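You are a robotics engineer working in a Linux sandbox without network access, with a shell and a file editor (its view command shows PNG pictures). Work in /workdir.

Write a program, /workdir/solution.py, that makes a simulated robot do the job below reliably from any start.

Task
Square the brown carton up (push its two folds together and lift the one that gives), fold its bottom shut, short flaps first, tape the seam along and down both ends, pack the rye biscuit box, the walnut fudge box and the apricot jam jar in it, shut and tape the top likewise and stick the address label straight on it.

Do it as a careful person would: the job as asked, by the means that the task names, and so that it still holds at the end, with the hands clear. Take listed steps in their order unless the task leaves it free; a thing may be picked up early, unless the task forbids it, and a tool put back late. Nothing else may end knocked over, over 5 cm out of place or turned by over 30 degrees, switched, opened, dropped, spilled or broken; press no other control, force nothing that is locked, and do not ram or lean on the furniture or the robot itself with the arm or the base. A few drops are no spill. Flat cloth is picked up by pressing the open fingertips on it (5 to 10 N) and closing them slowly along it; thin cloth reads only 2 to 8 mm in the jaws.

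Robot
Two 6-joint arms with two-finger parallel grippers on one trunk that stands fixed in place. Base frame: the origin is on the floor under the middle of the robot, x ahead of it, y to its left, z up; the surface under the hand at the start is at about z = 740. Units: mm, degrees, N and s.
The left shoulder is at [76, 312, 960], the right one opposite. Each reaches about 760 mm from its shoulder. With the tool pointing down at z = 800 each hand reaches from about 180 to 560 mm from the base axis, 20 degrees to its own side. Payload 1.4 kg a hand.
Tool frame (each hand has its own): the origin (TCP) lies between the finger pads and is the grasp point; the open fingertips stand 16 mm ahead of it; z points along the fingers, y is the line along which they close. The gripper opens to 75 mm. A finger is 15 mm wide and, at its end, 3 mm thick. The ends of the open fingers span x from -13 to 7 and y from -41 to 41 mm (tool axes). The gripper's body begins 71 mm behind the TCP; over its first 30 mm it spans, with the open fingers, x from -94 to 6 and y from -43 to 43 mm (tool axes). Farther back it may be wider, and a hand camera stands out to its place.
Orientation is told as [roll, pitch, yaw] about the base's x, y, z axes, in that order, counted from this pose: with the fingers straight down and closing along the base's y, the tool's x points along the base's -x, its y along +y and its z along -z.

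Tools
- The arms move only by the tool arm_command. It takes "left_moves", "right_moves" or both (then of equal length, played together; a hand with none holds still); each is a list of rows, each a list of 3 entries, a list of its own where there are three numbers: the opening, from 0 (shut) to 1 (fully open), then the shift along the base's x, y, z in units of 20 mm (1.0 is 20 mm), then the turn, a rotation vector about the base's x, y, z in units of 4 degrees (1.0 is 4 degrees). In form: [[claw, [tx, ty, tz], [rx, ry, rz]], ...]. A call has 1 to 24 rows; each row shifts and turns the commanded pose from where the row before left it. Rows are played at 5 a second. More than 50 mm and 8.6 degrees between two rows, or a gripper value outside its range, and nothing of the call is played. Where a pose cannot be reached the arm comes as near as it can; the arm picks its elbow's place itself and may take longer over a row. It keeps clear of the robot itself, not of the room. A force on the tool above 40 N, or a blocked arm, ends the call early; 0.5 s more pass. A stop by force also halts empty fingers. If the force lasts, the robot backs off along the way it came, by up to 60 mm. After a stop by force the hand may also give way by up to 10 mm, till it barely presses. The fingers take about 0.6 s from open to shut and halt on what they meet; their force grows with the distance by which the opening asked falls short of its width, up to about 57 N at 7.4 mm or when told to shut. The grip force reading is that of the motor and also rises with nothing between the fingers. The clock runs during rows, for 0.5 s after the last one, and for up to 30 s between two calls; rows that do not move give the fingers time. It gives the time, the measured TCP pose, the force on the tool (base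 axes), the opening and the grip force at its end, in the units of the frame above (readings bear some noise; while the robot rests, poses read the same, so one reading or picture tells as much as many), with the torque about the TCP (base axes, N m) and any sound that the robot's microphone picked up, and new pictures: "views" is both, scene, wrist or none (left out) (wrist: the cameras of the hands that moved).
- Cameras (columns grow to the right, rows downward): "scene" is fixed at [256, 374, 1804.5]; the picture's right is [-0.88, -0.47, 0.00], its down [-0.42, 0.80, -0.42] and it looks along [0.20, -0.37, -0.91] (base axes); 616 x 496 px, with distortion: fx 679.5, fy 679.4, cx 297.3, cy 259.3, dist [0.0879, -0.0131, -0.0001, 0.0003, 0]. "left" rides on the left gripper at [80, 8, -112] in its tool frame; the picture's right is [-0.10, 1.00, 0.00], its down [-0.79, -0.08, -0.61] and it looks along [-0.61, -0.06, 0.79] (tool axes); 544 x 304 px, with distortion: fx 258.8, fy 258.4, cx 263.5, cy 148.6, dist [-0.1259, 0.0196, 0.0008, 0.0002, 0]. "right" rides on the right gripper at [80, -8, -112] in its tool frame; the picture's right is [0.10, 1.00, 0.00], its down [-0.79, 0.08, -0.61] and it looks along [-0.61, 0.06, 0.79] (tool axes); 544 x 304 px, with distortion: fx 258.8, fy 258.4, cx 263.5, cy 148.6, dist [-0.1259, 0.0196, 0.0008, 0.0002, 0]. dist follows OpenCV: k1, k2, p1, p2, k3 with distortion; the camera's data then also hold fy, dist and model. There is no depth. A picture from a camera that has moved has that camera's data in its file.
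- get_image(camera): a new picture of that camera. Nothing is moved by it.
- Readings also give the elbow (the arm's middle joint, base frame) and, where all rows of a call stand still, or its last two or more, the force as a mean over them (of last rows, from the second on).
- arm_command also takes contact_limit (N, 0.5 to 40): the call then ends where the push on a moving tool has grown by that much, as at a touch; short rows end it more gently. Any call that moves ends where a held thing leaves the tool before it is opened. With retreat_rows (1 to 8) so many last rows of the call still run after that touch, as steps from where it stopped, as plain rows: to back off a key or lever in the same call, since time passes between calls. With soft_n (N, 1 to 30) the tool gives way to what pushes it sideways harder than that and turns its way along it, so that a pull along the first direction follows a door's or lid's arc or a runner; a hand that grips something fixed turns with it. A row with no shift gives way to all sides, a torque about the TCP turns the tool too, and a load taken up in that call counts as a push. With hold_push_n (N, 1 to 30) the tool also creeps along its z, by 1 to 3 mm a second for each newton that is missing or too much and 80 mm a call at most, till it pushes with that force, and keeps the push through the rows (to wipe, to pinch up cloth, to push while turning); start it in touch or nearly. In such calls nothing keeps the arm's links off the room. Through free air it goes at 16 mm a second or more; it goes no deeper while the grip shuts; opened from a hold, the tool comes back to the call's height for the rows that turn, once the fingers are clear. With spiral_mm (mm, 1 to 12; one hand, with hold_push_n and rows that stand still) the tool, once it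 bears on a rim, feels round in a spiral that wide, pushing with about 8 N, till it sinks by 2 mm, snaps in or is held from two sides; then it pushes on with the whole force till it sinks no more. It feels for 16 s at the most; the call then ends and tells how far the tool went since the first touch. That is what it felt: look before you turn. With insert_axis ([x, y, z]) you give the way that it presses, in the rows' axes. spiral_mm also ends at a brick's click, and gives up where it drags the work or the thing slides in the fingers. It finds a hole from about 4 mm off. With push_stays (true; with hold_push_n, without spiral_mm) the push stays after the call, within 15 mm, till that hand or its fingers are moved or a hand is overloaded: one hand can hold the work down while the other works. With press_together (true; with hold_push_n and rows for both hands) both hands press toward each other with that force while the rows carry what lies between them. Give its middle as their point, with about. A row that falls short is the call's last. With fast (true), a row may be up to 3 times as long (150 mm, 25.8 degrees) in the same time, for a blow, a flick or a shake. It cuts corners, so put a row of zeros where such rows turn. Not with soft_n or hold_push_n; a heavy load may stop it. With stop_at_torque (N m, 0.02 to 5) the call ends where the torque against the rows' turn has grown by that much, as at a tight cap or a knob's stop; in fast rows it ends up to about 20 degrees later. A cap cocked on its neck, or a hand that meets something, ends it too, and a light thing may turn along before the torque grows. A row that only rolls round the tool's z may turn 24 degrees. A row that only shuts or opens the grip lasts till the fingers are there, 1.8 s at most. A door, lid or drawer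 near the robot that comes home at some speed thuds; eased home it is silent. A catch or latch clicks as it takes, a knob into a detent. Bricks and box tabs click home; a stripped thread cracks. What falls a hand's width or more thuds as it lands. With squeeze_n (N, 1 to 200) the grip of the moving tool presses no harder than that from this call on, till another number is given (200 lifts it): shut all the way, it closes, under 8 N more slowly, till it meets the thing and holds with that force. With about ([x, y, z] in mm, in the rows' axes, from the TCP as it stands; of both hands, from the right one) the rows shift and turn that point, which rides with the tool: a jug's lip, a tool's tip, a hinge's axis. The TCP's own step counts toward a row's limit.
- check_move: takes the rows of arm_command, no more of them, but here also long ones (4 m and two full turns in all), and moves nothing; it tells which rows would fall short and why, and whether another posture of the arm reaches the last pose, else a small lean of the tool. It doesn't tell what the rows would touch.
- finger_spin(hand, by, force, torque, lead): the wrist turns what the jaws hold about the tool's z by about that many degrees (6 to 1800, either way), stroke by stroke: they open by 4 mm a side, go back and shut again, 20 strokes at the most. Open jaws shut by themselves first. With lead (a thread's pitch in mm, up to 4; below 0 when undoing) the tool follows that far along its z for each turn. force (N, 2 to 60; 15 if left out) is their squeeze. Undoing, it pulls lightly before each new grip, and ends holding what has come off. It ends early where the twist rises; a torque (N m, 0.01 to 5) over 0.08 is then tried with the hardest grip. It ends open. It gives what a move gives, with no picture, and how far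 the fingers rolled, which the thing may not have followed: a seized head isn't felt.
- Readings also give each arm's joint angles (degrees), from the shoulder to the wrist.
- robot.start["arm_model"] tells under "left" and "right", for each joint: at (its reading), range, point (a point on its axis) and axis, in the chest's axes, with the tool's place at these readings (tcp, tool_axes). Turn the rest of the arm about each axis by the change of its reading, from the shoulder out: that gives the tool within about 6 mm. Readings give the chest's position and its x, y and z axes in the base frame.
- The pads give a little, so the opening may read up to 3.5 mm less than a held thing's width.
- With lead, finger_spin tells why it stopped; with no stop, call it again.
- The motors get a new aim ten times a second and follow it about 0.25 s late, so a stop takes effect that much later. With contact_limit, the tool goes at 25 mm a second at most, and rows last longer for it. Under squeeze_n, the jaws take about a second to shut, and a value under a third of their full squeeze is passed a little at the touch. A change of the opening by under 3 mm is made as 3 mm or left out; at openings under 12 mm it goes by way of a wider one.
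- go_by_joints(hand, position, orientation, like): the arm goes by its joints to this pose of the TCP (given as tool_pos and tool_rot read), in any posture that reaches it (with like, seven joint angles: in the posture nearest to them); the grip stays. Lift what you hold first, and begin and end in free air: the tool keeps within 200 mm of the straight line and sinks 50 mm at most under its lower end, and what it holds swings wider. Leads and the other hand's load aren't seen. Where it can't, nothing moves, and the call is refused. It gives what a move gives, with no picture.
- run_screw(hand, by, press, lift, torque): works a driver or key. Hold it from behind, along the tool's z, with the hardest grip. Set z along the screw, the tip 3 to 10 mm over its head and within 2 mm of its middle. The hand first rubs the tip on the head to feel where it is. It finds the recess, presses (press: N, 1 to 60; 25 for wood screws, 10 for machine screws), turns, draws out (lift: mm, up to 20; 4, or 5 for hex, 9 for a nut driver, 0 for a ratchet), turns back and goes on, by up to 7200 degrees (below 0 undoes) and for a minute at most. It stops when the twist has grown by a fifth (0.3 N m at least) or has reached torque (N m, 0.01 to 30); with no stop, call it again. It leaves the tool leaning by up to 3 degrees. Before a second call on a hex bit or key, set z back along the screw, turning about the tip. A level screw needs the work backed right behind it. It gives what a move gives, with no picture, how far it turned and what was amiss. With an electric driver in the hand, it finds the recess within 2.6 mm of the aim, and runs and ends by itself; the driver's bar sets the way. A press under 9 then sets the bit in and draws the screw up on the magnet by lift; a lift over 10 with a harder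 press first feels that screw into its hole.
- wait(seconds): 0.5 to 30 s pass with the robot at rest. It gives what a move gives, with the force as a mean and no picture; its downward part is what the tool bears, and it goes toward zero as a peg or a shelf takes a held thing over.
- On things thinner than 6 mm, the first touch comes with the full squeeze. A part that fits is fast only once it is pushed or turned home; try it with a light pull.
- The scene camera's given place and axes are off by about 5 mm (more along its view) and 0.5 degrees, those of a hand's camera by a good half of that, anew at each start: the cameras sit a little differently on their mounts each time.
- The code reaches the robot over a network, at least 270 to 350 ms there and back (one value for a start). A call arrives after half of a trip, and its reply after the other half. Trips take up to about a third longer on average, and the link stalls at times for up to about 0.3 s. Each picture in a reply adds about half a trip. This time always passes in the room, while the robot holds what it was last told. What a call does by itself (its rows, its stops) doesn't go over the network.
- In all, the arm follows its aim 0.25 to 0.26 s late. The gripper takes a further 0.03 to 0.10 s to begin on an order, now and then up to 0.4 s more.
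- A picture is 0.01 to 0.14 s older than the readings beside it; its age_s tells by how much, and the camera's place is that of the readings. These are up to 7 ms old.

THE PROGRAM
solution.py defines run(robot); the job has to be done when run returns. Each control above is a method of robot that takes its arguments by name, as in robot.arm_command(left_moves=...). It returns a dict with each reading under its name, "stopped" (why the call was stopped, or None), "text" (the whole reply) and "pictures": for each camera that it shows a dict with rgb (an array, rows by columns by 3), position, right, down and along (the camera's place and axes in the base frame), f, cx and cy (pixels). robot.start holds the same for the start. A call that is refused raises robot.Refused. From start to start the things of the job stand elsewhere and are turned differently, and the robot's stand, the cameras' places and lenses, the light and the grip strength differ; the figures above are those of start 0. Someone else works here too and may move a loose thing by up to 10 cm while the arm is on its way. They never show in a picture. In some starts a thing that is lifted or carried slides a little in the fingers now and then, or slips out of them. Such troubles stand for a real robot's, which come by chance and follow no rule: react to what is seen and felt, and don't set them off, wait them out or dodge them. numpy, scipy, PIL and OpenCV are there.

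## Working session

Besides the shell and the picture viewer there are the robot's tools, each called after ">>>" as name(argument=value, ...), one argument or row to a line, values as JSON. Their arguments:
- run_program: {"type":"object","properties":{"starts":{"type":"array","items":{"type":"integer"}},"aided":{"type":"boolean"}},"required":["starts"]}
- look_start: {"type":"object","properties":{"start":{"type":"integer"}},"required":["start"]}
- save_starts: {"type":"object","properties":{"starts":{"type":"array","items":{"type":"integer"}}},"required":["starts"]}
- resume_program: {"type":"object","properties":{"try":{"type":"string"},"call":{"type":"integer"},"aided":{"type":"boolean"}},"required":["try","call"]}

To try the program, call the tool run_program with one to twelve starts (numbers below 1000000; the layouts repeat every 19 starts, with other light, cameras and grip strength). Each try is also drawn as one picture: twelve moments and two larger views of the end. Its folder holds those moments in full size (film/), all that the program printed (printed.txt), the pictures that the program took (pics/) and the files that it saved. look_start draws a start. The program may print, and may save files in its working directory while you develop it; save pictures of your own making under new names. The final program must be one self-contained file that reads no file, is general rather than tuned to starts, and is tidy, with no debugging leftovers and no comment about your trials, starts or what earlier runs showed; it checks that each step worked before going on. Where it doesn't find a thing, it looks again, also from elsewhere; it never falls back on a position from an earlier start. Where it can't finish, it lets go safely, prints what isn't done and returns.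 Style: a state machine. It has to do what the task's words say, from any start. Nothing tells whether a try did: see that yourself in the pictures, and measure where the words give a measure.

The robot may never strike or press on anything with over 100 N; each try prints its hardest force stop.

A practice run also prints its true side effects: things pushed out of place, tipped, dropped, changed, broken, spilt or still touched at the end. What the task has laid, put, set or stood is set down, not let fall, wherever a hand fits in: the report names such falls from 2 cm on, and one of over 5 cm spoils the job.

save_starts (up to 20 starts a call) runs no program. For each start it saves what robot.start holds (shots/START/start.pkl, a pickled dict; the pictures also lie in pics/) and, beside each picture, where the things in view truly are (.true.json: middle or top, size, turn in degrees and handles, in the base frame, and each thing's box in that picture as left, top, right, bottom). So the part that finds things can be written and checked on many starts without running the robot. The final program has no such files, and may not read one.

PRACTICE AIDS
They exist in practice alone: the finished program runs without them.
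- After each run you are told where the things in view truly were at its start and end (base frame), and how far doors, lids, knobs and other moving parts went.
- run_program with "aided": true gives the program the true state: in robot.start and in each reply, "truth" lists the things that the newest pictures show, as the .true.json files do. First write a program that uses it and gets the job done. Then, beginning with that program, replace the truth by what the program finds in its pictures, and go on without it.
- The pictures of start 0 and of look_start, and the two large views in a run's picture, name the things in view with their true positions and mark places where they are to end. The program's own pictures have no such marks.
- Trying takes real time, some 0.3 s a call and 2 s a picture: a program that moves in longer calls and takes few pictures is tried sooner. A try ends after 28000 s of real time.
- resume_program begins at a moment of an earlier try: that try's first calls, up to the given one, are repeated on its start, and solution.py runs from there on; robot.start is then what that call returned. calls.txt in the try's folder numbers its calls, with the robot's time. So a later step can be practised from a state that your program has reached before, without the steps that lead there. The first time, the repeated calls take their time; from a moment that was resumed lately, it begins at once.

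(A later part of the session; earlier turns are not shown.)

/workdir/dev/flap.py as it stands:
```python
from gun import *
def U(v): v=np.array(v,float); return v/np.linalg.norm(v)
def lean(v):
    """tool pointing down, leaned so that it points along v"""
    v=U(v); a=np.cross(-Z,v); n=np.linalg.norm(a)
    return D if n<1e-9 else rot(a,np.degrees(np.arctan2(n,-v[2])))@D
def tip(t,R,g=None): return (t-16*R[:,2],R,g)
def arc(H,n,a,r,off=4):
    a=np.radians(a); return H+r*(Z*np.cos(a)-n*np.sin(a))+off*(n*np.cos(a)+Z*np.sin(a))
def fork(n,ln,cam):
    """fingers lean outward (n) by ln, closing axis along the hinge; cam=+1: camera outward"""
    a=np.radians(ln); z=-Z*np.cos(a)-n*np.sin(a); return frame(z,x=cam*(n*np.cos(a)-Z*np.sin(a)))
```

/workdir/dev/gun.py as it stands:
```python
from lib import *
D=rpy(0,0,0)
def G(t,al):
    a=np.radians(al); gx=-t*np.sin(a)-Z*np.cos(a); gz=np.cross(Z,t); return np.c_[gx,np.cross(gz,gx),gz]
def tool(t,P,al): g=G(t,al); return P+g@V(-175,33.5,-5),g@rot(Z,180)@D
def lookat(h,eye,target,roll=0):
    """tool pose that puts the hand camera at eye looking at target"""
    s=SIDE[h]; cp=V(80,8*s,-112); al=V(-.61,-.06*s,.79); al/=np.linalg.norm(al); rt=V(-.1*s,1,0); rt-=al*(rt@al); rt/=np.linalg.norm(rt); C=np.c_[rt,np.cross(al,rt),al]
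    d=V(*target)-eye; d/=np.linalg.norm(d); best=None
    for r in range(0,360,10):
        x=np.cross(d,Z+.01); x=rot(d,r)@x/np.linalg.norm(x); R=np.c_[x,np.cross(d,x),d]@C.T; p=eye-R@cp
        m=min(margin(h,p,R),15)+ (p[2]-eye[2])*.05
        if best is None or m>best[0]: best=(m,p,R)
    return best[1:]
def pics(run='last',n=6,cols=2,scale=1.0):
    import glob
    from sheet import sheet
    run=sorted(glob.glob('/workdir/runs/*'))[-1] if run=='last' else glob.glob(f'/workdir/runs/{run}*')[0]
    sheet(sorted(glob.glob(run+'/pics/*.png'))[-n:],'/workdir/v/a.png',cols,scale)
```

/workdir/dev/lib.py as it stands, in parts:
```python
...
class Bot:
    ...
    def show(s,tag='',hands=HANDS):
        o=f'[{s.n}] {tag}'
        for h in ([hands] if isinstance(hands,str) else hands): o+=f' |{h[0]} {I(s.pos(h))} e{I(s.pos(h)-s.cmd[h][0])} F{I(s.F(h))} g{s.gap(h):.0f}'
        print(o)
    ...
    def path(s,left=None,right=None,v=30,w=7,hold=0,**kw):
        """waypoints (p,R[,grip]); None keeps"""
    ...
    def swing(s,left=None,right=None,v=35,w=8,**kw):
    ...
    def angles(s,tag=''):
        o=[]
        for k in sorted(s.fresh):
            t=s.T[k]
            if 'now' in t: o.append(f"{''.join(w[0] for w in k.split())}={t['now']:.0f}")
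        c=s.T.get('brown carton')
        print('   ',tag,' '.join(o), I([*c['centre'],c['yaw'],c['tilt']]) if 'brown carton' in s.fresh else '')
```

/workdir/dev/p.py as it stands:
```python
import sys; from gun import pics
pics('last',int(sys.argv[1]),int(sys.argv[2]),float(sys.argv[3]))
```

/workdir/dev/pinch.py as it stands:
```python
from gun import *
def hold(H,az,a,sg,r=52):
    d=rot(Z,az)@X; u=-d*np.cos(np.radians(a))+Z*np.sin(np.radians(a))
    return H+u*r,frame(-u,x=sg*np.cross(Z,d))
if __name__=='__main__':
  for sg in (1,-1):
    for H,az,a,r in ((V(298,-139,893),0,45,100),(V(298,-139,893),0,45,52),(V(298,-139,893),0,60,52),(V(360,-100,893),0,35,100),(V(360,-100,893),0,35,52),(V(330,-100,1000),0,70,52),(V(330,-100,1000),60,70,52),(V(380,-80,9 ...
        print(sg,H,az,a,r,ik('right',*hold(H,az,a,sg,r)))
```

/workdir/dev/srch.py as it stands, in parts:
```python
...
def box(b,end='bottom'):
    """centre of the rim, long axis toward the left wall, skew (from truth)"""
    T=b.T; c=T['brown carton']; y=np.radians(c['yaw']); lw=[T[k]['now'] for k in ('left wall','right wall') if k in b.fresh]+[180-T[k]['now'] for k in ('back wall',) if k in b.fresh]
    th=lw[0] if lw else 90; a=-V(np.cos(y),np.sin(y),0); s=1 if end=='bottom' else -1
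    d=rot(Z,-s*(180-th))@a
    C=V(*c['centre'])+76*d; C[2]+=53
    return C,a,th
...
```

View /workdir/v/a.png

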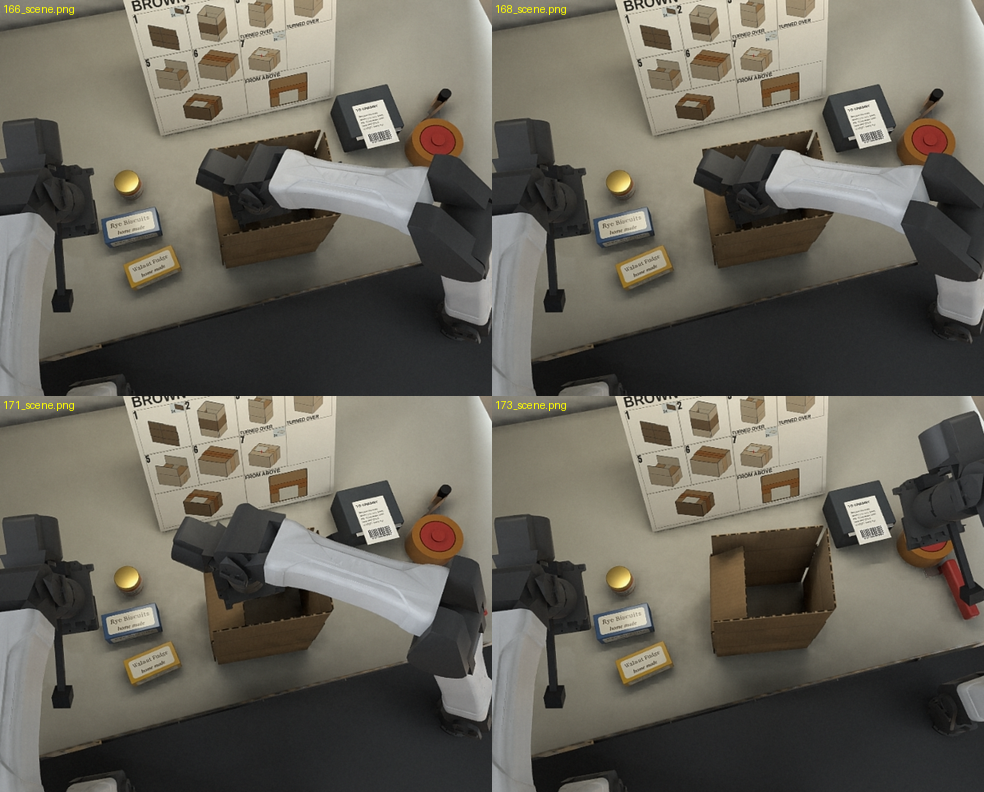

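```bash
cd /workdir; cat >> dev/srch.py <<'E'
def plough(H,n,a,pitch=12,ln=-12,back=24,off=-9,t=None):
    """pose that presses the flap (hinge H, outward n) to angle a with the sloped side of the fingers"""
    t=np.cross(Z,n); t=t*np.sign(t[0]+1e-9)
    R=rot(np.cross(t,Z),pitch)@fork(n,np.interp(a,[57,100],[ln,0]),1)
    if a<=57: return arc(H,n,a,75,0)+Z*off-R@V(-13-back*.75,0,16-back*.66),R,0
    return arc(H,n,a,75-back,0)+Z*off-R@V(-13,0,16),R,0
E
cat > solution.py <<'E'
import sys; sys.path.insert(0,'/workdir/dev')
from srch import *
def run(robot):
    b=Bot(robot); b.verb=200
    for h in HANDS:
        b.img(); C,a,th=box(b); C[2]=918; n=rot(Z,th-90)@a*SIDE[h]; H=C+101*a*SIDE[h]
        p=plough(H,n,0); b.swing(**{h:(p[0]+Z*35,p[1],0)}); b.mv(h,*p,v=8)
        b.path(**{h:[plough(H,n,A) for A in range(0,61,10)]},v=8); b.img(); b.angles()
        for A in (75,90,105,120,135,150):
            b.mv(h,*plough(H,n,A),v=8); b.show(A,h); b.img(); b.angles()
        b.path(**{h:[plough(H,n,A) for A in (120,100,80)]}); b.by(h,Z*70); b.img(); b.angles()
        b.swing(**{h:(V(330,SIDE[h]*280,1010),rpy(0,-20,0))})
    b.img(); b.angles()
E
```

```text
(no output)
```

>>> resume_program(
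  try="038_start7",
  call=75,
  aided=true,
)

```text
start 7: the program ran to its end; ended at 152 s after 15 calls; force stops 1, the hardest at 50 N; side effects: parcel left bottom is still touched; parcel front bottom is still touched; picture: runs/041_start7/film.png
truly, at the start (base frame, mm): brown carton middle [359.0, 25.0, 742.0], turned -90.0 degrees; rye biscuit box middle [400.0, 240.0, 760.0], turned -90.0 degrees; brown carton inside top [312.0, 25.0, 818.0], turned -90.0 degrees; walnut fudge box middle [305.0, 212.0, 758.0], turned -80.0 degrees; apricot jam jar middle [495.0, 230.0, 765.0], turned -90.0 degrees; address label middle [485.0, -320.0, 815.0], turned -90.0 degrees; brown carton back wall middle [359.0, -125.0, 751.0], turned to 178.0 degrees (shut 90.0, open 0.0); brown carton back bottom flap middle [268.0, -125.0, 751.0], turned to 0.0 degrees (shut 90.0, open 0.0); brown carton back top flap middle [451.0, -125.0, 751.0], turned to 0.0 degrees (shut 90.0, open 0.0); brown carton front bottom flap middle [268.0, 25.0, 742.0], turned to 0.0 degrees (shut 90.0, open 0.0); brown carton left wall middle [359.0, 50.0, 748.0], turned to 2.0 degrees (shut 90.0, open 0.0); brown carton left bottom flap middle [272.0, 50.0, 748.0], turned to 0.0 degrees (shut 90.0, open 0.0); brown carton left top flap middle [447.0, 50.0, 748.0], turned to 0.0 degrees (shut 90.0, open 0.0); brown carton front top flap middle [451.0, 25.0, 742.0], turned to 0.0 degrees (shut 90.0, open 0.0); label feeder middle [515.0, -320.0, 777.0], turned -90.0 degrees; red tape gun middle [386.0, -455.0, 769.0], turned 0.0 degrees
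truly, at the end (base frame, mm): brown carton middle [285.0, -12.0, 869.0], turned -97.0 degrees; rye biscuit box middle [400.0, 240.0, 760.0], turned -90.0 degrees; walnut fudge box middle [304.0, 214.0, 758.0], turned -80.0 degrees; apricot jam jar middle [495.0, 230.0, 765.0], turned -90.0 degrees; address label middle [485.0, -320.0, 815.0], turned -90.0 degrees; brown carton left bottom flap middle [369.0, 47.0, 937.0], turned to 59.3 degrees (shut 90.0, open 0.0); brown carton left wall middle [373.0, 80.0, 868.0], turned to 89.7 degrees (shut 90.0, open 0.0); brown carton front bottom flap middle [283.0, -12.0, 960.0], turned to -2.5 degrees (shut 90.0, open 0.0); brown carton back bottom flap middle [436.0, -30.0, 960.0], turned to 1.4 degrees (shut 90.0, open 0.0); brown carton left top flap middle [373.0, 80.0, 781.0], turned to -0.4 degrees (shut 90.0, open 0.0); brown carton back wall middle [437.0, -31.0, 868.0], turned to 90.3 degrees (shut 90.0, open 0.0); brown carton right bottom flap middle [349.0, -122.0, 956.0], turned to 0.0 degrees (shut 90.0, open 0.0); brown carton front top flap middle [280.0, -11.0, 778.0], turned to -6.7 degrees (shut 90.0, open 0.0); brown carton back top flap middle [432.0, -30.0, 777.0], turned to 8.3 degrees (shut 90.0, open 0.0); brown carton right wall middle [349.0, -122.0, 869.0], turned to 89.7 degrees (shut 90.0, open 0.0); brown carton right top flap middle [349.0, -122.0, 781.0], turned to 0.1 degrees (shut 90.0, open 0.0)
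truly, parts that move: brown carton back wall turns from 90 (shut) to 0 (open) degrees: 178 at the start, 90.3 to 178 on the way, 90.3 at the end; brown carton back bottom flap turns from 90 (shut) to 0 (open) degrees: 0 at the start, 0 to 1.4 on the way, 1.4 at the end; brown carton back top flap turns from 90 (shut) to 0 (open) degrees: 0 at the start, 0 to 19.5 on the way, 8.3 at the end; brown carton front bottom flap turns from 90 (shut) to 0 (open) degrees: 0 at the start, -6.7 to 0.2 on the way, -2.5 at the end; brown carton left wall turns from 90 (shut) to 0 (open) degrees: 2 at the start, 2 to 89.7 on the way, 89.7 at the end; brown carton left bottom flap turns from 90 (shut) to 0 (open) degrees: 0 at the start, 0 to 59.3 on the way, 59.3 at the end; brown carton left top flap turns from 90 (shut) to 0 (open) degrees: 0 at the start, -0.4 to 0.1 on the way, -0.4 at the end; brown carton front top flap turns from 90 (shut) to 0 (open) degrees: 0 at the start, -18.4 to 0.8 on the way, -6.7 at the end
     bbf=1 btf=1 bw=96 fbf=-4 ftf=0 lbf=54 ltf=0 lw=84 rbf=0 rtf=0 rw=84 (268,9,869,-89,90)
[6] 75 |l (331,76,945) e(-3,10,6) F(1,-2,7) g0
     bbf=1 btf=1 bw=94 fbf=-2 ftf=0 lbf=55 ltf=0 lw=86 rbf=0 rtf=0 rw=86 (266,-11,869,-89,90)
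[8] 90 |l (333,77,935) e(-1,12,10) F(0,-1,14) g0
     bbf=1 btf=1 bw=94 fbf=-2 ftf=0 lbf=56 ltf=0 lw=86 rbf=0 rtf=0 rw=86 (266,-18,869,-90,90)
[10] 105 |l (342,81,929) e(7,13,17) F(-2,0,27) g0
     bbf=1 btf=8 bw=94 fbf=-3 ftf=-7 lbf=54 ltf=0 lw=86 rbf=0 rtf=0 rw=86 (275,-18,868,-90,90)
[12] 120 |l (354,81,923) e(19,8,24) F(-2,-1,35) g0
     bbf=1 btf=20 bw=94 fbf=-7 ftf=-18 lbf=56 ltf=0 lw=86 rbf=0 rtf=0 rw=86 (290,-19,865,-90,90)
  [14] note ['stopped in row 2 (left hand): the force on the tool passed its limit at 50 N (the readings are from after the stop); the commanded pose is now the measured one']
[14] STOP stopped in row 2 (left hand): the force on the tool passed its limit at 50 N (the readings are from after the stop); the commanded pose is now the mea |l (362,84,933) e(0,0,0) F(-1,2,13) g0 |r (331,-302,999) e(0,0,0) F(0,-1,0) g45
```

```bash
cd /workdir; python3 dev/p.py 4 2 0.8
```

```text
(no output)
```

View /workdir/v/a.png

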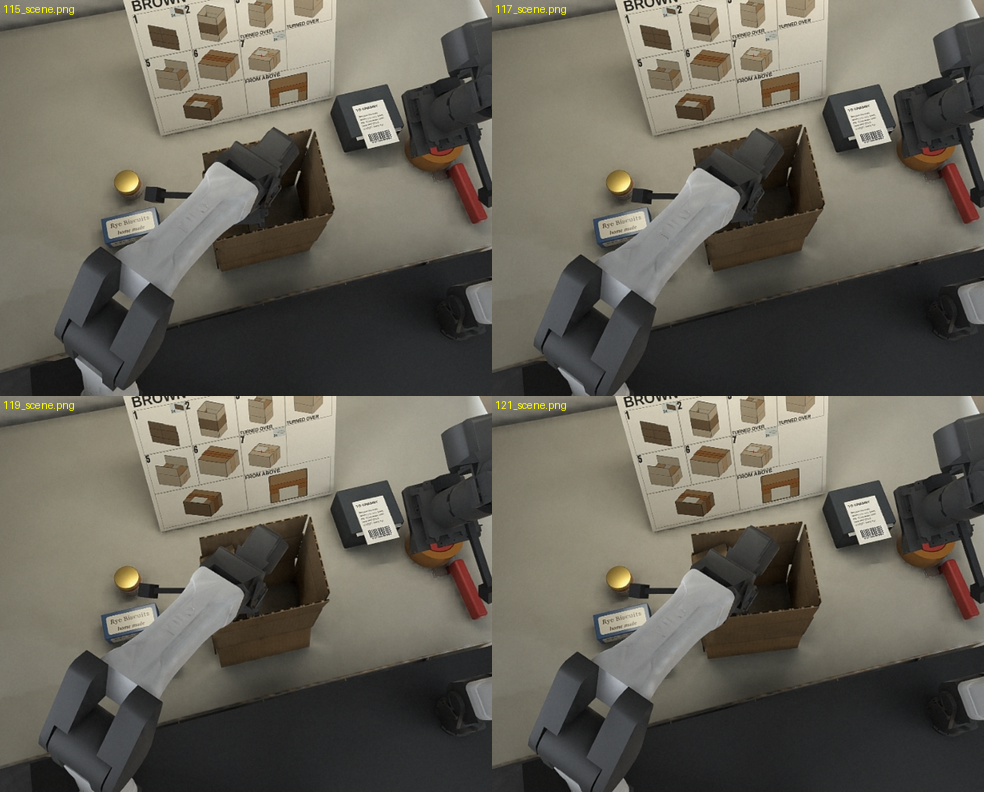

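```bash
cd /workdir; cat >> dev/srch.py <<'E'
def plough(H,n,a,pitch=15,ln=-26,back=18,off=-8,t=None):
    """pose that presses the flap (hinge H, outward n) to angle a with the sloped side of the fingers"""
    t=np.cross(Z,n); t=t*np.sign(t[0]+1e-9); a1=47-ln
    R=rot(np.cross(t,Z),np.interp(a,[60,110],[pitch,8]))@fork(n,np.interp(a,[a1,110],[ln,-4]),1)
    if a<=a1: return arc(H,n,a,75,0)+Z*off-R@V(-13-back*.75,0,16-back*.66),R,0
    return arc(H,n,a,75-back,0)+Z*off-R@V(-13,0,16),R,0
E
cat > /tmp/t.py <<'E'
import sys; sys.path.insert(0,'/workdir/dev')
from srch import *
for pit in (15,22,30):
  p=plough(V(343,104,918),Y,0,pit); print(pit,ik('left',p[0]+Z*25,p[1]),[ik('left',*plough(V(343,104,918),Y,A,pit)[:2]) for A in (0,40,73,130)])
E
python3 /tmp/t.py
```

```text
15 [ 49.4  27.4  69.8  94.6 117.5 -34.2] [array([ 49.4,  27.1,  76.1,  88.7, 117.5, -34.2]), array([ 53.8,  37.5,  63.9,  92.6, 116.5, -29.5]), array([ 55.1,  44.3,  60.5,  90.8, 114.8, -28.4]), array([ 47.7,  26.5,  93.5,  57.5,  98.6, -42.2])]
22 [ 51.4  23.8  76.3  89.  122.5 -30.8] [array([ 51.4,  23.7,  82.1,  83.3, 122.5, -30.8]), array([ 55.7,  34.1,  70.5,  87. , 121.7, -25.9]), array([ 56.5,  41.6,  65.6,  86.5, 118.6, -25.7]), array([ 47.7,  26.5,  93.5,  57.5,  98.6, -42.2])]
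30 [ 53.7  20.2  83.1  83.1 128.4 -27. ] [array([ 53.7,  20.5,  88.5,  77.5, 128.4, -27. ]), array([ 57.9,  31. ,  77.2,  81.4, 127.9, -21.7]), array([ 58.1,  39.2,  70.9,  82.1, 123.1, -22.6]), array([ 47.7,  26.5,  93.5,  57.5,  98.6, -42.2])]
```

```bash
cd /workdir; cat runs/031_start7/printed.txt; cat runs/029_start7/printed.txt | tail -20
```

```text
[2]  |l (359,89,761) e(0,-1,10) F(0,1,21) g0 |r (359,-148,831) e(0,2,1) F(0,0,1) g0
flat [ 1.6 -1.1 -0.2  6.8 10.4 23.5]
+x edge [ 1.4 -0.1 -0.7  8.4 26.1 30.9]
-x edge [ 1.9 -0.4  0.7  7.8 12.8 22.1]
back [ 2.9 -0.6 -0.4  7.3 17.8 33. ]
+x10 [ 1.6  0.1 -0.2  9.2 14.6 29.2]
     bbf=0 btf=0 bw=178 fbf=0 ftf=0 lbf=0 ltf=0 lw=2 (357,25,742,-87,0)
     bbf=0 btf=-0 bw=105 fbf=0 lbf=0 ltf=1 lw=75 rbf=0 rtf=-0 rw=75 (351,-108,742,-91,0)
[6]  |l (353,-8,841) e(8,11,-3) F(-2,12,4) g54 |r (352,-249,837) e(6,-11,-5) F(0,-10,2) g54
     bbf=0 btf=-0 bw=97 fbf=0 lbf=0 ltf=1 lw=83 rbf=0 rtf=-0 rw=83 (350,-115,742,-87,0)
[8]  |l (392,62,926) e(-2,2,-2) F(1,0,-3) g54 |r (397,-165,920) e(2,-5,-7) F(0,0,-2) g54
     bbf=0 btf=-0 bw=110 fbf=0 lbf=0 ltf=1 lw=70 rbf=0 rtf=-0 rw=70 (389,-58,781,-82,23)
[10]  |l (401,62,930) e(-2,3,0) F(-4,-1,1) g54 |r (403,-165,924) e(1,-5,-5) F(-3,0,0) g54
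     bbf=0 btf=-0 bw=106 fbf=0 lbf=0 ltf=1 lw=74 rbf=0 rtf=-0 rw=74 (369,-6,742,-91,0)
[13]  |l (418,70,905) e(-5,0,34) F(-5,13,19) g53 |r (423,-156,903) e(1,-6,33) F(-5,-22,25) g52
     bbf=0 btf=2 bw=103 lbf=0 ltf=1 lw=77 rbf=0 rtf=3 rw=77 (370,-5,747,-91,5)
[15]  |l (421,96,905) e(-2,-9,34) F(-7,-2,15) g53 |r (420,-188,870) e(-2,-2,-1) F(-6,2,3) g53
     bbf=0 btf=2 bw=95 fbf=0 lbf=0 ltf=2 lw=85 rbf=0 rtf=2 rw=85 (370,-5,747,-91,5)
```

```bash
cd /workdir; sed -n 75,82p runs/041_start7/calls.txt; cat > solution.py <<'E'
import sys; sys.path.insert(0,'/workdir/dev')
from srch import *
def run(robot):
    b=Bot(robot); b.verb=200; h='left'
    b.by(h,V(0,15,60),v=10); b.img(); b.angles()
    C,a,th=box(b); C[2]=918; n=rot(Z,th-90)@a; H=C+101*a
    def P(A,off,r=58):
        R=lean(-Z-n*np.tan(np.radians(np.interp(A,[30,90],[45,10])))+.2*X); return tip(arc(H,n,A,r,2)+Z*off,R,0)
    b.swing(left=P(30,35)); b.mv(h,*P(30,10),v=8); b.show('',h)
    for A,o in ((30,0),(35,-5),(45,-6),(55,-6),(70,-6),(85,-6),(100,-6),(115,-6)):
        b.mv(h,*P(A,o),v=4); b.show(A,h); b.img(); b.angles()
E
```

```text
75 132.9 s get_image
76 133.4 s get_image
77 136.9 s arm_command
78 138.8 s arm_command
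79 142.3 s arm_command
80 142.7 s get_image
81 144.1 s arm_command
82 144.6 s get_image
```

>>> resume_program(
  try="041_start7",
  call=80,
  aided=true,
)

```text
start 7: the program ran to its end; ended at 169 s after 20 calls; force stops 0; side effects: parcel left bottom is still touched; picture: runs/042_start7/film.png
truly, at the start (base frame, mm): brown carton middle [359.0, 25.0, 742.0], turned -90.0 degrees; rye biscuit box middle [400.0, 240.0, 760.0], turned -90.0 degrees; brown carton inside top [312.0, 25.0, 818.0], turned -90.0 degrees; walnut fudge box middle [305.0, 212.0, 758.0], turned -80.0 degrees; apricot jam jar middle [495.0, 230.0, 765.0], turned -90.0 degrees; address label middle [485.0, -320.0, 815.0], turned -90.0 degrees; brown carton back wall middle [359.0, -125.0, 751.0], turned to 178.0 degrees (shut 90.0, open 0.0); brown carton back bottom flap middle [268.0, -125.0, 751.0], turned to 0.0 degrees (shut 90.0, open 0.0); brown carton back top flap middle [451.0, -125.0, 751.0], turned to 0.0 degrees (shut 90.0, open 0.0); brown carton front bottom flap middle [268.0, 25.0, 742.0], turned to 0.0 degrees (shut 90.0, open 0.0); brown carton left wall middle [359.0, 50.0, 748.0], turned to 2.0 degrees (shut 90.0, open 0.0); brown carton left bottom flap middle [272.0, 50.0, 748.0], turned to 0.0 degrees (shut 90.0, open 0.0); brown carton left top flap middle [447.0, 50.0, 748.0], turned to 0.0 degrees (shut 90.0, open 0.0); brown carton front top flap middle [451.0, 25.0, 742.0], turned to 0.0 degrees (shut 90.0, open 0.0); label feeder middle [515.0, -320.0, 777.0], turned -90.0 degrees; red tape gun middle [386.0, -455.0, 769.0], turned 0.0 degrees
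truly, at the end (base frame, mm): brown carton middle [266.0, -13.0, 869.0], turned -89.0 degrees; rye biscuit box middle [400.0, 240.0, 760.0], turned -90.0 degrees; brown carton inside top [343.0, -12.0, 916.0], turned -89.0 degrees; walnut fudge box middle [304.0, 214.0, 758.0], turned -80.0 degrees; apricot jam jar middle [495.0, 230.0, 765.0], turned -90.0 degrees; address label middle [485.0, -320.0, 815.0], turned -90.0 degrees; brown carton left bottom flap middle [341.0, 54.0, 897.0], turned to 123.9 degrees (shut 90.0, open 0.0); brown carton left wall middle [342.0, 86.0, 869.0], turned to 86.9 degrees (shut 90.0, open 0.0); brown carton front bottom flap middle [266.0, -13.0, 960.0], turned to -1.4 degrees (shut 90.0, open 0.0); brown carton back wall middle [420.0, -19.0, 869.0], turned to 93.1 degrees (shut 90.0, open 0.0); brown carton back bottom flap middle [421.0, -19.0, 960.0], turned to -1.4 degrees (shut 90.0, open 0.0); brown carton left top flap middle [342.0, 86.0, 782.0], turned to 0.1 degrees (shut 90.0, open 0.0); brown carton front top flap middle [267.0, -13.0, 778.0], turned to 1.3 degrees (shut 90.0, open 0.0); brown carton right wall middle [345.0, -118.0, 869.0], turned to 86.9 degrees (shut 90.0, open 0.0); brown carton back top flap middle [419.0, -19.0, 778.0], turned to 1.6 degrees (shut 90.0, open 0.0); brown carton right bottom flap middle [345.0, -118.0, 956.0], turned to 0.0 degrees (shut 90.0, open 0.0)
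truly, parts that move: brown carton back wall turns from 90 (shut) to 0 (open) degrees: 178 at the start, 92.6 to 178 on the way, 93.1 at the end; brown carton back bottom flap turns from 90 (shut) to 0 (open) degrees: 0 at the start, -1.6 to 1.4 on the way, -1.4 at the end; brown carton back top flap turns from 90 (shut) to 0 (open) degrees: 0 at the start, 0 to 1.9 on the way, 1.6 at the end; brown carton front bottom flap turns from 90 (shut) to 0 (open) degrees: 0 at the start, -3.7 to 0.2 on the way, -1.4 at the end; brown carton left wall turns from 90 (shut) to 0 (open) degrees: 2 at the start, 2 to 87.4 on the way, 86.9 at the end; brown carton left bottom flap turns from 90 (shut) to 0 (open) degrees: 0 at the start, 0 to 123.9 on the way, 123.9 at the end; brown carton left top flap turns from 90 (shut) to 0 (open) degrees: 0 at the start, 0 to 0.1 on the way, 0.1 at the end; brown carton front top flap turns from 90 (shut) to 0 (open) degrees: 0 at the start, 0 to 1.4 on the way, 1.3 at the end
     bbf=1 btf=1 bw=96 fbf=-2 ftf=0 lbf=26 ltf=0 lw=84 rbf=0 rtf=0 rw=84 (265,-13,869,-88,90)
[4]  |l (333,62,987) e(-1,-5,-4) F(0,0,1) g0
[5] 30 |l (333,62,977) e(-1,-5,-4) F(0,0,3) g0
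     bbf=1 btf=1 bw=96 fbf=-2 ftf=0 lbf=36 ltf=0 lw=84 rbf=0 rw=84 (267,-15,869,-88,90)
[7] 35 |l (331,55,972) e(-2,-8,-1) F(-2,3,2) g0
     bbf=1 btf=1 bw=96 fbf=-2 ftf=0 lbf=44 ltf=0 lw=84 rbf=0 rtf=0 rw=84 (267,-15,869,-88,90)
[9] 45 |l (332,45,967) e(-1,-8,0) F(-2,3,4) g0
     bbf=1 btf=1 bw=94 fbf=-2 ftf=0 lbf=54 ltf=0 lw=86 rbf=0 rtf=0 rw=86 (266,-19,869,-88,90)
[11] 55 |l (332,36,960) e(-1,-9,0) F(-2,3,4) g0
     bbf=1 btf=1 bw=94 fbf=-2 ftf=0 lbf=64 ltf=0 lw=86 rbf=0 rtf=0 rw=86 (266,-21,869,-88,90)
[13] 70 |l (331,27,948) e(0,-8,0) F(-2,4,6) g0
     bbf=1 btf=0 bw=93 fbf=-2 ftf=0 lbf=81 ltf=0 lw=87 rbf=0 rw=87 (265,-23,869,-88,90)
[15] 85 |l (333,22,932) e(2,-7,-2) F(-2,3,3) g0
     bbf=-2 btf=2 bw=93 fbf=-1 ftf=1 lbf=100 ltf=0 lw=87 rbf=0 rw=87 (267,-24,869,-88,90)
[17] 100 |l (331,21,916) e(0,-8,-3) F(1,0,3) g0
     bbf=-1 btf=2 bw=93 fbf=-1 ftf=1 lbf=117 ltf=0 lw=87 rbf=0 rw=87 (267,-24,869,-88,90)
[19] 115 |l (331,22,902) e(0,-11,-3) F(0,-1,4) g0
     bbf=-1 btf=2 bw=93 fbf=-1 ftf=1 lbf=124 ltf=0 lw=87 rbf=0 rw=87 (266,-13,869,-89,90)
```

```bash
cd /workdir; cat > solution.py <<'E'
import sys; sys.path.insert(0,'/workdir/dev')
from srch import *
def run(robot):
    b=Bot(robot); b.verb=200
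    b.img(); C,a,th=box(b); C[2]=918; d=rot(Z,-90)@a; print(C,a,th)
    N={'left':a,'right':-a}; H={h:C+101*N[h]-SIDE[h]*d*12 for h in HANDS}
    def P(h,A,off=3,r=56):
        n=N[h]; t=U(np.cross(Z,n)); t*=np.sign(t[0]); R=lean(-Z-n*np.tan(np.radians(np.interp(A,[0,30,90],[48,42,15])))+.3*t)
        if h=='right' and abs(a[0])>.5: R=lean(-Z-n*np.tan(np.radians(np.interp(A,[0,30,90],[48,42,15])))+.6*t)
        return tip(arc(H[h],n,A,r,off),R,0)
    for h in HANDS:
        for A in (0,60,125): print(h,A,ik(h,*P(h,A)[:2]))
    b.swing(left=P('left',0,40),right=P('right',0,35)); b.go(right=P('right',0,20),left=P('left',0,20)); b.img()
    b.go(right=P('right',0),left=P('left',0),v=5); b.img(); b.angles()
    for a0,a1 in ((0,15),(15,30),(30,60),(60,90),(90,110),(110,125),(125,135)):
        b.path(**{h:[P(h,a) for a in np.arange(a0,a1+1,5)] for h in HANDS},v=10); b.show(a1); b.img(); b.angles()
    b.path(**{h:[P(h,a) for a in np.arange(125,40,-15)] for h in HANDS}); b.go(**{h:P(h,0,25) for h in HANDS}); b.img(); b.angles()
E
```

```text
(no output)
```

>>> resume_program(
  try="034_start7",
  call=75,
  aided=true,
)

```text
start 7: the program ran to its end; ended at 133 s after 1 calls; force stops 0; side effects: none; picture: runs/043_start7/film.png
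truly, at the start (base frame, mm): brown carton middle [359.0, 25.0, 742.0], turned -90.0 degrees; rye biscuit box middle [400.0, 240.0, 760.0], turned -90.0 degrees; brown carton inside top [312.0, 25.0, 818.0], turned -90.0 degrees; walnut fudge box middle [305.0, 212.0, 758.0], turned -80.0 degrees; apricot jam jar middle [495.0, 230.0, 765.0], turned -90.0 degrees; address label middle [485.0, -320.0, 815.0], turned -90.0 degrees; brown carton back wall middle [359.0, -125.0, 751.0], turned to 178.0 degrees (shut 90.0, open 0.0); brown carton back bottom flap middle [268.0, -125.0, 751.0], turned to 0.0 degrees (shut 90.0, open 0.0); brown carton back top flap middle [451.0, -125.0, 751.0], turned to 0.0 degrees (shut 90.0, open 0.0); brown carton front bottom flap middle [268.0, 25.0, 742.0], turned to 0.0 degrees (shut 90.0, open 0.0); brown carton left wall middle [359.0, 50.0, 748.0], turned to 2.0 degrees (shut 90.0, open 0.0); brown carton left bottom flap middle [272.0, 50.0, 748.0], turned to 0.0 degrees (shut 90.0, open 0.0); brown carton left top flap middle [447.0, 50.0, 748.0], turned to 0.0 degrees (shut 90.0, open 0.0); brown carton front top flap middle [451.0, 25.0, 742.0], turned to 0.0 degrees (shut 90.0, open 0.0); label feeder middle [515.0, -320.0, 777.0], turned -90.0 degrees; red tape gun middle [386.0, -455.0, 769.0], turned 0.0 degrees
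truly, at the end (base frame, mm): brown carton middle [316.0, -56.0, 869.0], turned -45.0 degrees; rye biscuit box middle [400.0, 240.0, 760.0], turned -90.0 degrees; brown carton inside top [370.0, -2.0, 916.0], turned -45.0 degrees; walnut fudge box middle [304.0, 214.0, 758.0], turned -80.0 degrees; apricot jam jar middle [495.0, 230.0, 765.0], turned -90.0 degrees; address label middle [485.0, -320.0, 815.0], turned -90.0 degrees; brown carton left wall middle [310.0, 57.0, 869.0], turned to 76.5 degrees (shut 90.0, open 0.0); brown carton left bottom flap middle [310.0, 57.0, 956.0], turned to 0.0 degrees (shut 90.0, open 0.0); brown carton front bottom flap middle [316.0, -56.0, 960.0], turned to 0.2 degrees (shut 90.0, open 0.0); brown carton right bottom flap middle [453.0, -89.0, 956.0], turned to -0.8 degrees (shut 90.0, open 0.0); brown carton left top flap middle [310.0, 57.0, 782.0], turned to 0.1 degrees (shut 90.0, open 0.0); brown carton back wall middle [447.0, 25.0, 869.0], turned to 103.5 degrees (shut 90.0, open 0.0); brown carton right wall middle [453.0, -88.0, 869.0], turned to 76.5 degrees (shut 90.0, open 0.0); brown carton back bottom flap middle [446.0, 24.0, 960.0], turned to 1.7 degrees (shut 90.0, open 0.0); red tape gun middle [386.0, -455.0, 769.0], turned 0.0 degrees; label feeder middle [515.0, -320.0, 777.0], turned -90.0 degrees
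truly, parts that move: brown carton back wall turns from 90 (shut) to 0 (open) degrees: 178 at the start, 103.5 to 178 on the way, 103.5 at the end; brown carton back bottom flap turns from 90 (shut) to 0 (open) degrees: 0 at the start, 0 to 1.7 on the way, 1.7 at the end; brown carton back top flap turns from 90 (shut) to 0 (open) degrees: 0 at the start, 0 to 0 on the way, 0 at the end; brown carton front bottom flap turns from 90 (shut) to 0 (open) degrees: 0 at the start, 0 to 0.2 on the way, 0.2 at the end; brown carton left wall turns from 90 (shut) to 0 (open) degrees: 2 at the start, 2 to 76.5 on the way, 76.5 at the end; brown carton left bottom flap turns from 90 (shut) to 0 (open) degrees: 0 at the start, 0 to 0 on the way, 0 at the end; brown carton left top flap turns from 90 (shut) to 0 (open) degrees: 0 at the start, 0 to 0.1 on the way, 0.1 at the end; brown carton front top flap turns from 90 (shut) to 0 (open) degrees: 0 at the start, 0 to 0 on the way, 0 at the end
[380.8 -16.3 918. ] [-0.7  0.7 -0. ] 76.5
left 0 [ 49.2 -20.3 132.   20.9 104.4  42.8]
left 60 [ 49.6   7.5 103.1  42.  106.9  45.5]
left 125 [ 49.6  22.1  95.2  49.1 107.3  47.5]
right 0 None
right 60 [18.9 31.1 78.  54.2 54.3 24.3]
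right 125 [22.9 26.2 96.1 33.2 66.7 28.1]
swing LIMIT right None
```

```bash
cd /workdir; python3 dev/p.py 9 3 0.7
```

```text
(no output)
```

View /workdir/v/a.png

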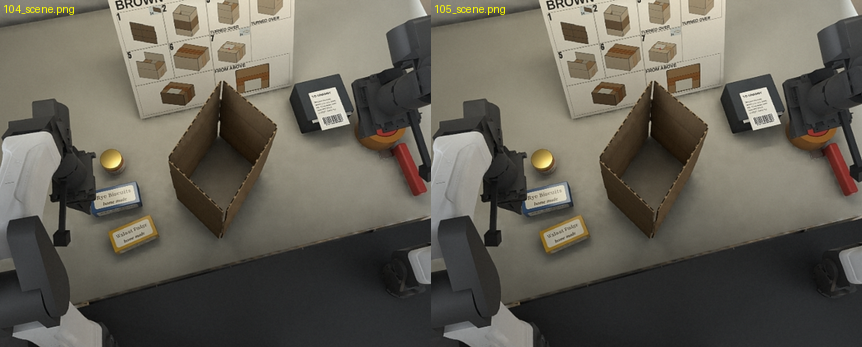

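>>> resume_program(
  try="038_start7",
  call=75,
  aided=true,
)

```text
start 7: the program ran to its end; ended at 161 s after 23 calls; force stops 0; side effects: none; picture: runs/044_start7/film.png
truly, at the start (base frame, mm): brown carton middle [359.0, 25.0, 742.0], turned -90.0 degrees; rye biscuit box middle [400.0, 240.0, 760.0], turned -90.0 degrees; brown carton inside top [312.0, 25.0, 818.0], turned -90.0 degrees; walnut fudge box middle [305.0, 212.0, 758.0], turned -80.0 degrees; apricot jam jar middle [495.0, 230.0, 765.0], turned -90.0 degrees; address label middle [485.0, -320.0, 815.0], turned -90.0 degrees; brown carton back wall middle [359.0, -125.0, 751.0], turned to 178.0 degrees (shut 90.0, open 0.0); brown carton back bottom flap middle [268.0, -125.0, 751.0], turned to 0.0 degrees (shut 90.0, open 0.0); brown carton back top flap middle [451.0, -125.0, 751.0], turned to 0.0 degrees (shut 90.0, open 0.0); brown carton front bottom flap middle [268.0, 25.0, 742.0], turned to 0.0 degrees (shut 90.0, open 0.0); brown carton left wall middle [359.0, 50.0, 748.0], turned to 2.0 degrees (shut 90.0, open 0.0); brown carton left bottom flap middle [272.0, 50.0, 748.0], turned to 0.0 degrees (shut 90.0, open 0.0); brown carton left top flap middle [447.0, 50.0, 748.0], turned to 0.0 degrees (shut 90.0, open 0.0); brown carton front top flap middle [451.0, 25.0, 742.0], turned to 0.0 degrees (shut 90.0, open 0.0); label feeder middle [515.0, -320.0, 777.0], turned -90.0 degrees; red tape gun middle [386.0, -455.0, 769.0], turned 0.0 degrees
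truly, at the end (base frame, mm): brown carton middle [270.0, -11.0, 869.0], turned -75.0 degrees; rye biscuit box middle [400.0, 240.0, 760.0], turned -90.0 degrees; brown carton inside top [344.0, 9.0, 916.0], turned -75.0 degrees; walnut fudge box middle [304.0, 214.0, 758.0], turned -80.0 degrees; address label middle [485.0, -320.0, 815.0], turned -90.0 degrees; brown carton left bottom flap middle [326.0, 70.0, 932.0], turned to 68.3 degrees (shut 90.0, open 0.0); brown carton right bottom flap middle [364.0, -57.0, 930.0], turned to 72.1 degrees (shut 90.0, open 0.0); brown carton left wall middle [318.0, 104.0, 869.0], turned to 87.4 degrees (shut 90.0, open 0.0); brown carton right wall middle [372.0, -92.0, 869.0], turned to 87.4 degrees (shut 90.0, open 0.0); brown carton front bottom flap middle [266.0, -12.0, 960.0], turned to -6.7 degrees (shut 90.0, open 0.0); brown carton back bottom flap middle [422.0, 24.0, 960.0], turned to -3.7 degrees (shut 90.0, open 0.0); brown carton back wall middle [420.0, 23.0, 869.0], turned to 92.6 degrees (shut 90.0, open 0.0); brown carton left top flap middle [318.0, 103.0, 781.0], turned to 1.4 degrees (shut 90.0, open 0.0); brown carton right top flap middle [372.0, -93.0, 781.0], turned to -1.2 degrees (shut 90.0, open 0.0); brown carton back top flap middle [416.0, 22.0, 778.0], turned to 5.3 degrees (shut 90.0, open 0.0); brown carton front top flap middle [269.0, -11.0, 778.0], turned to -1.3 degrees (shut 90.0, open 0.0)
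truly, parts that move: brown carton back wall turns from 90 (shut) to 0 (open) degrees: 178 at the start, 91.6 to 178 on the way, 92.6 at the end; brown carton back bottom flap turns from 90 (shut) to 0 (open) degrees: 0 at the start, -21.1 to 1.4 on the way, -3.7 at the end; brown carton back top flap turns from 90 (shut) to 0 (open) degrees: 0 at the start, 0 to 16.2 on the way, 5.3 at the end; brown carton front bottom flap turns from 90 (shut) to 0 (open) degrees: 0 at the start, -19.7 to 0.2 on the way, -6.7 at the end; brown carton left wall turns from 90 (shut) to 0 (open) degrees: 2 at the start, 2 to 88.4 on the way, 87.4 at the end; brown carton left bottom flap turns from 90 (shut) to 0 (open) degrees: 0 at the start, 0 to 118.2 on the way, 68.3 at the end; brown carton left top flap turns from 90 (shut) to 0 (open) degrees: 0 at the start, 0 to 1.4 on the way, 1.4 at the end; brown carton front top flap turns from 90 (shut) to 0 (open) degrees: 0 at the start, -13.5 to 0.8 on the way, -1.3 at the end
[342.8   2.9 918. ] [-0.  1. -0.] 84.4
left 0 [ 11.8  -4.7 121.1  35.3  48.2  22.8]
left 60 [ 30.7   0.8 112.9  37.8  75.   34.6]
left 125 [ 37.2   9.  113.8  35.3  88.7  37.5]
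right 0 [ 11.5   2.9 113.6  37.1  47.1  22. ]
right 60 [ 28.8   7.  106.4  39.2  73.2  33. ]
right 125 [ 35.   14.1 107.6  36.6  87.1  35.6]
     bbf=1 btf=1 bw=96 fbf=0 ftf=1 lbf=0 ltf=0 lw=84 rbf=0 rtf=0 rw=84 (267,9,869,-89,90)
[7] 15 |l (322,108,982) e(-3,5,-2) F(-2,2,0) g0 |r (355,-101,981) e(2,-4,-3) F(-2,-3,-1) g0
     bbf=1 btf=1 bw=101 fbf=0 ftf=1 lbf=8 ltf=0 lw=79 rbf=7 rtf=0 rw=79 (265,3,869,-78,90)
[9] 30 |l (322,97,976) e(-3,8,-4) F(-3,7,2) g0 |r (354,-90,977) e(1,-7,-3) F(-2,-6,3) g0
     bbf=-1 bw=101 fbf=-2 ftf=1 lbf=20 ltf=0 lw=79 rbf=20 rtf=0 rw=79 (265,3,869,-77,90)
[11] 60 |l (323,74,964) e(-3,10,2) F(-2,10,13) g0 |r (353,-66,964) e(2,-8,1) F(-4,-8,8) g0
     bbf=-12 btf=1 bw=102 fbf=-12 ftf=0 lbf=50 ltf=0 lw=78 rbf=51 rtf=0 rw=78 (264,2,869,-76,90)
[13] 90 |l (341,64,948) e(15,12,12) F(2,11,24) g0 |r (368,-53,948) e(17,-7,12) F(0,-10,22) g0
     bbf=-21 btf=16 bw=100 fbf=-20 lbf=67 ltf=0 lw=80 rbf=68 rtf=-0 rw=80 (284,1,867,-76,90)
[15] 110 |l (331,54,922) e(6,0,6) F(1,0,4) g0 |r (354,-48,919) e(3,1,3) F(2,0,5) g0
     bbf=-4 bw=93 fbf=-7 ftf=-0 lbf=114 ltf=1 lw=87 rbf=111 rtf=-1 rw=87 (272,-12,869,-76,90)
[17] 125 |l (345,53,916) e(20,-7,13) F(0,1,14) g0 |r (355,-48,907) e(4,6,4) F(1,1,3) g0
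     bbf=-7 bw=92 fbf=-7 ftf=-3 lbf=116 ltf=1 lw=88 rbf=122 rtf=-1 rw=88 (278,-11,869,-76,91)
[19] 135 |l (352,54,913) e(27,-12,17) F(-1,0,15) g0 |r (355,-53,900) e(3,8,4) F(3,2,5) g0
     bbf=-7 bw=92 fbf=-7 ftf=-3 lbf=118 ltf=1 lw=88 rbf=129 rtf=-1 rw=88 (283,-12,869,-76,91)
     bbf=-4 btf=5 bw=93 fbf=-7 ftf=-1 lbf=68 ltf=1 lw=87 rbf=72 rtf=-1 rw=87 (270,-11,869,-75,90)
```

```bash
cd /workdir; python3 dev/p.py 9 3 0.7
```

```text
(no output)
```

View /workdir/v/a.png

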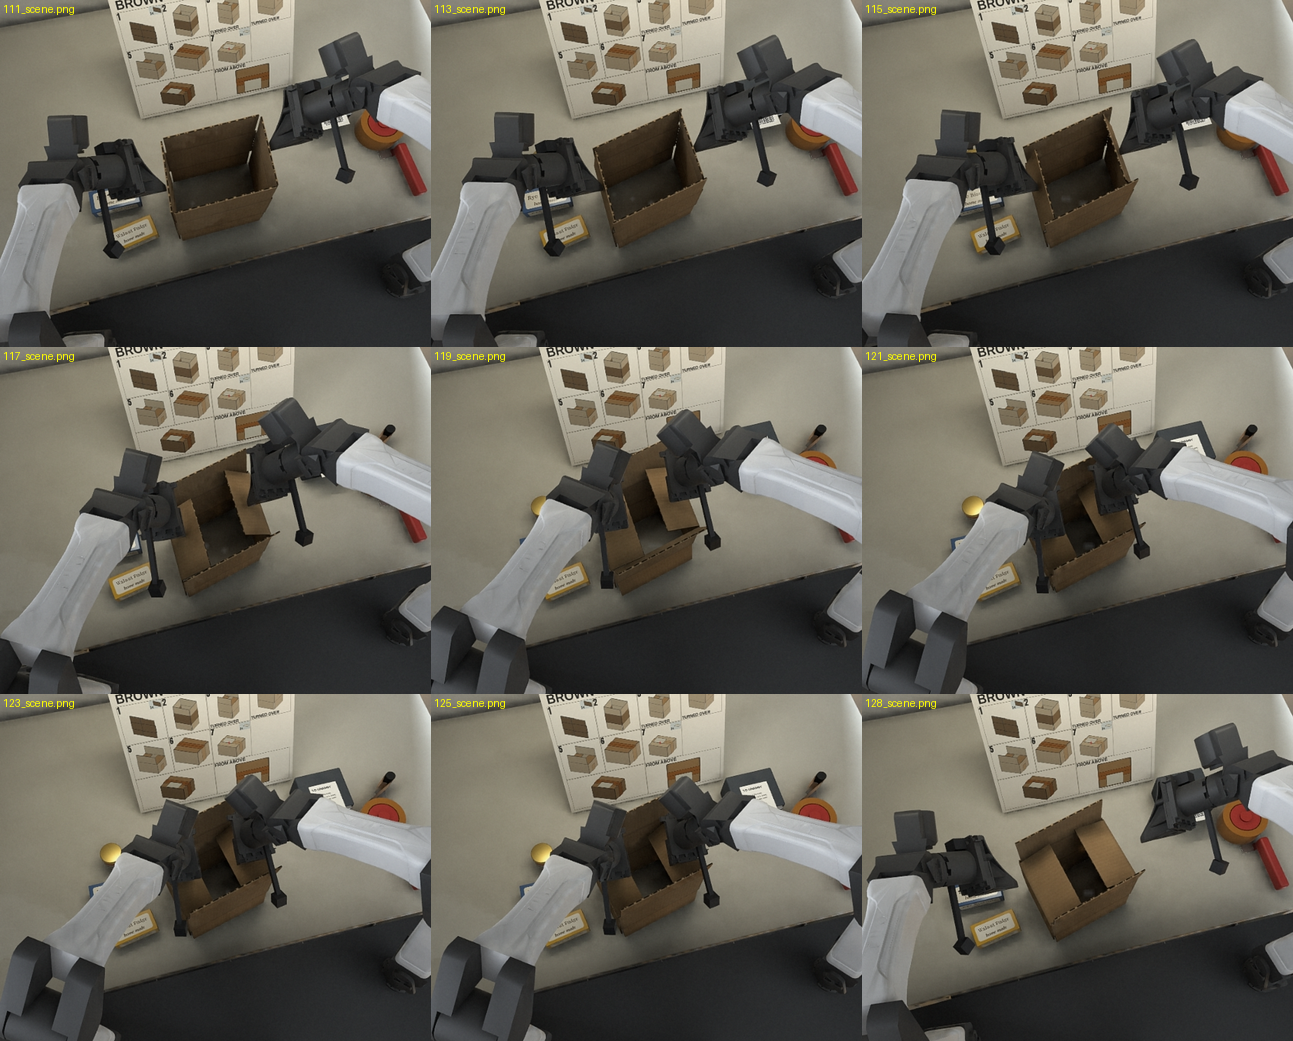

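```bash
cd /workdir; tail -1 runs/044_start7/calls.txt; cat > solution.py <<'E'
import sys; sys.path.insert(0,'/workdir/dev')
from srch import *
from pinch import hold
def run(robot):
    b=Bot(robot); b.verb=200
    H=V(420,23,922)
    b.swing(left=(V(330,280,1010),rpy(0,-20,0)))
    p,R=hold(H,15,72,-1,55); b.swing(right=(V(370,-100,1050),hold(H,15,55,-1)[1],.6)); b.swing(right=(p-R[:,2]*45,hold(H,15,66,-1)[1],.6)); b.mv('right',p,R,v=10); b.mv('right',g=.3); b.jaw('right',0); b.img(); b.angles()
    C=V(425,-20,922)
    b.mv('right',*hold(C+76*rot(Z,60)@X,60,70,-1,55),v=10,w=3); b.img(); b.angles()
    b.jaw('right',.6); p,R=b.cmd['right']; b.mv('right',p-R[:,2]*50,hold(H,60,58,-1)[1],v=15); b.swing(right=(V(330,-280,1030),rpy(0,-30,0),0))
    b.img(); b.angles(); C,a,th=box(b); d=rot(Z,-90)@a; print(C,a,th)
    N={'left':d,'right':-d}; H={h:C+77*N[h] for h in HANDS}
    def P(h,A,off=3,r=54):
        n=N[h]; t=-a; R=lean(-Z-n*np.tan(np.radians(np.interp(A,[0,30,90],[55,50,35])))+(.6 if h=='left' else .2)*t)
        return tip(arc(H[h],n,A,r,off),R,0)
    for h in HANDS:
        for A in (0,60,90): print(h,A,ik(h,*P(h,A)[:2]))
    b.swing(left=P('left',0,40),right=P('right',0,35)); b.go(right=P('right',0,20),left=P('left',0,20))
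    b.go(right=P('right',0),left=P('left',0),v=5); b.img(); b.angles()
    for a0,a1 in ((0,15),(15,30),(30,45),(45,60),(60,80),(80,95)):
        b.path(**{h:[P(h,a) for a in np.arange(a0,a1+1,5)] for h in HANDS},v=10); b.show(a1); b.img(); b.angles()
E
```

```text
98 160.7 s get_image
```

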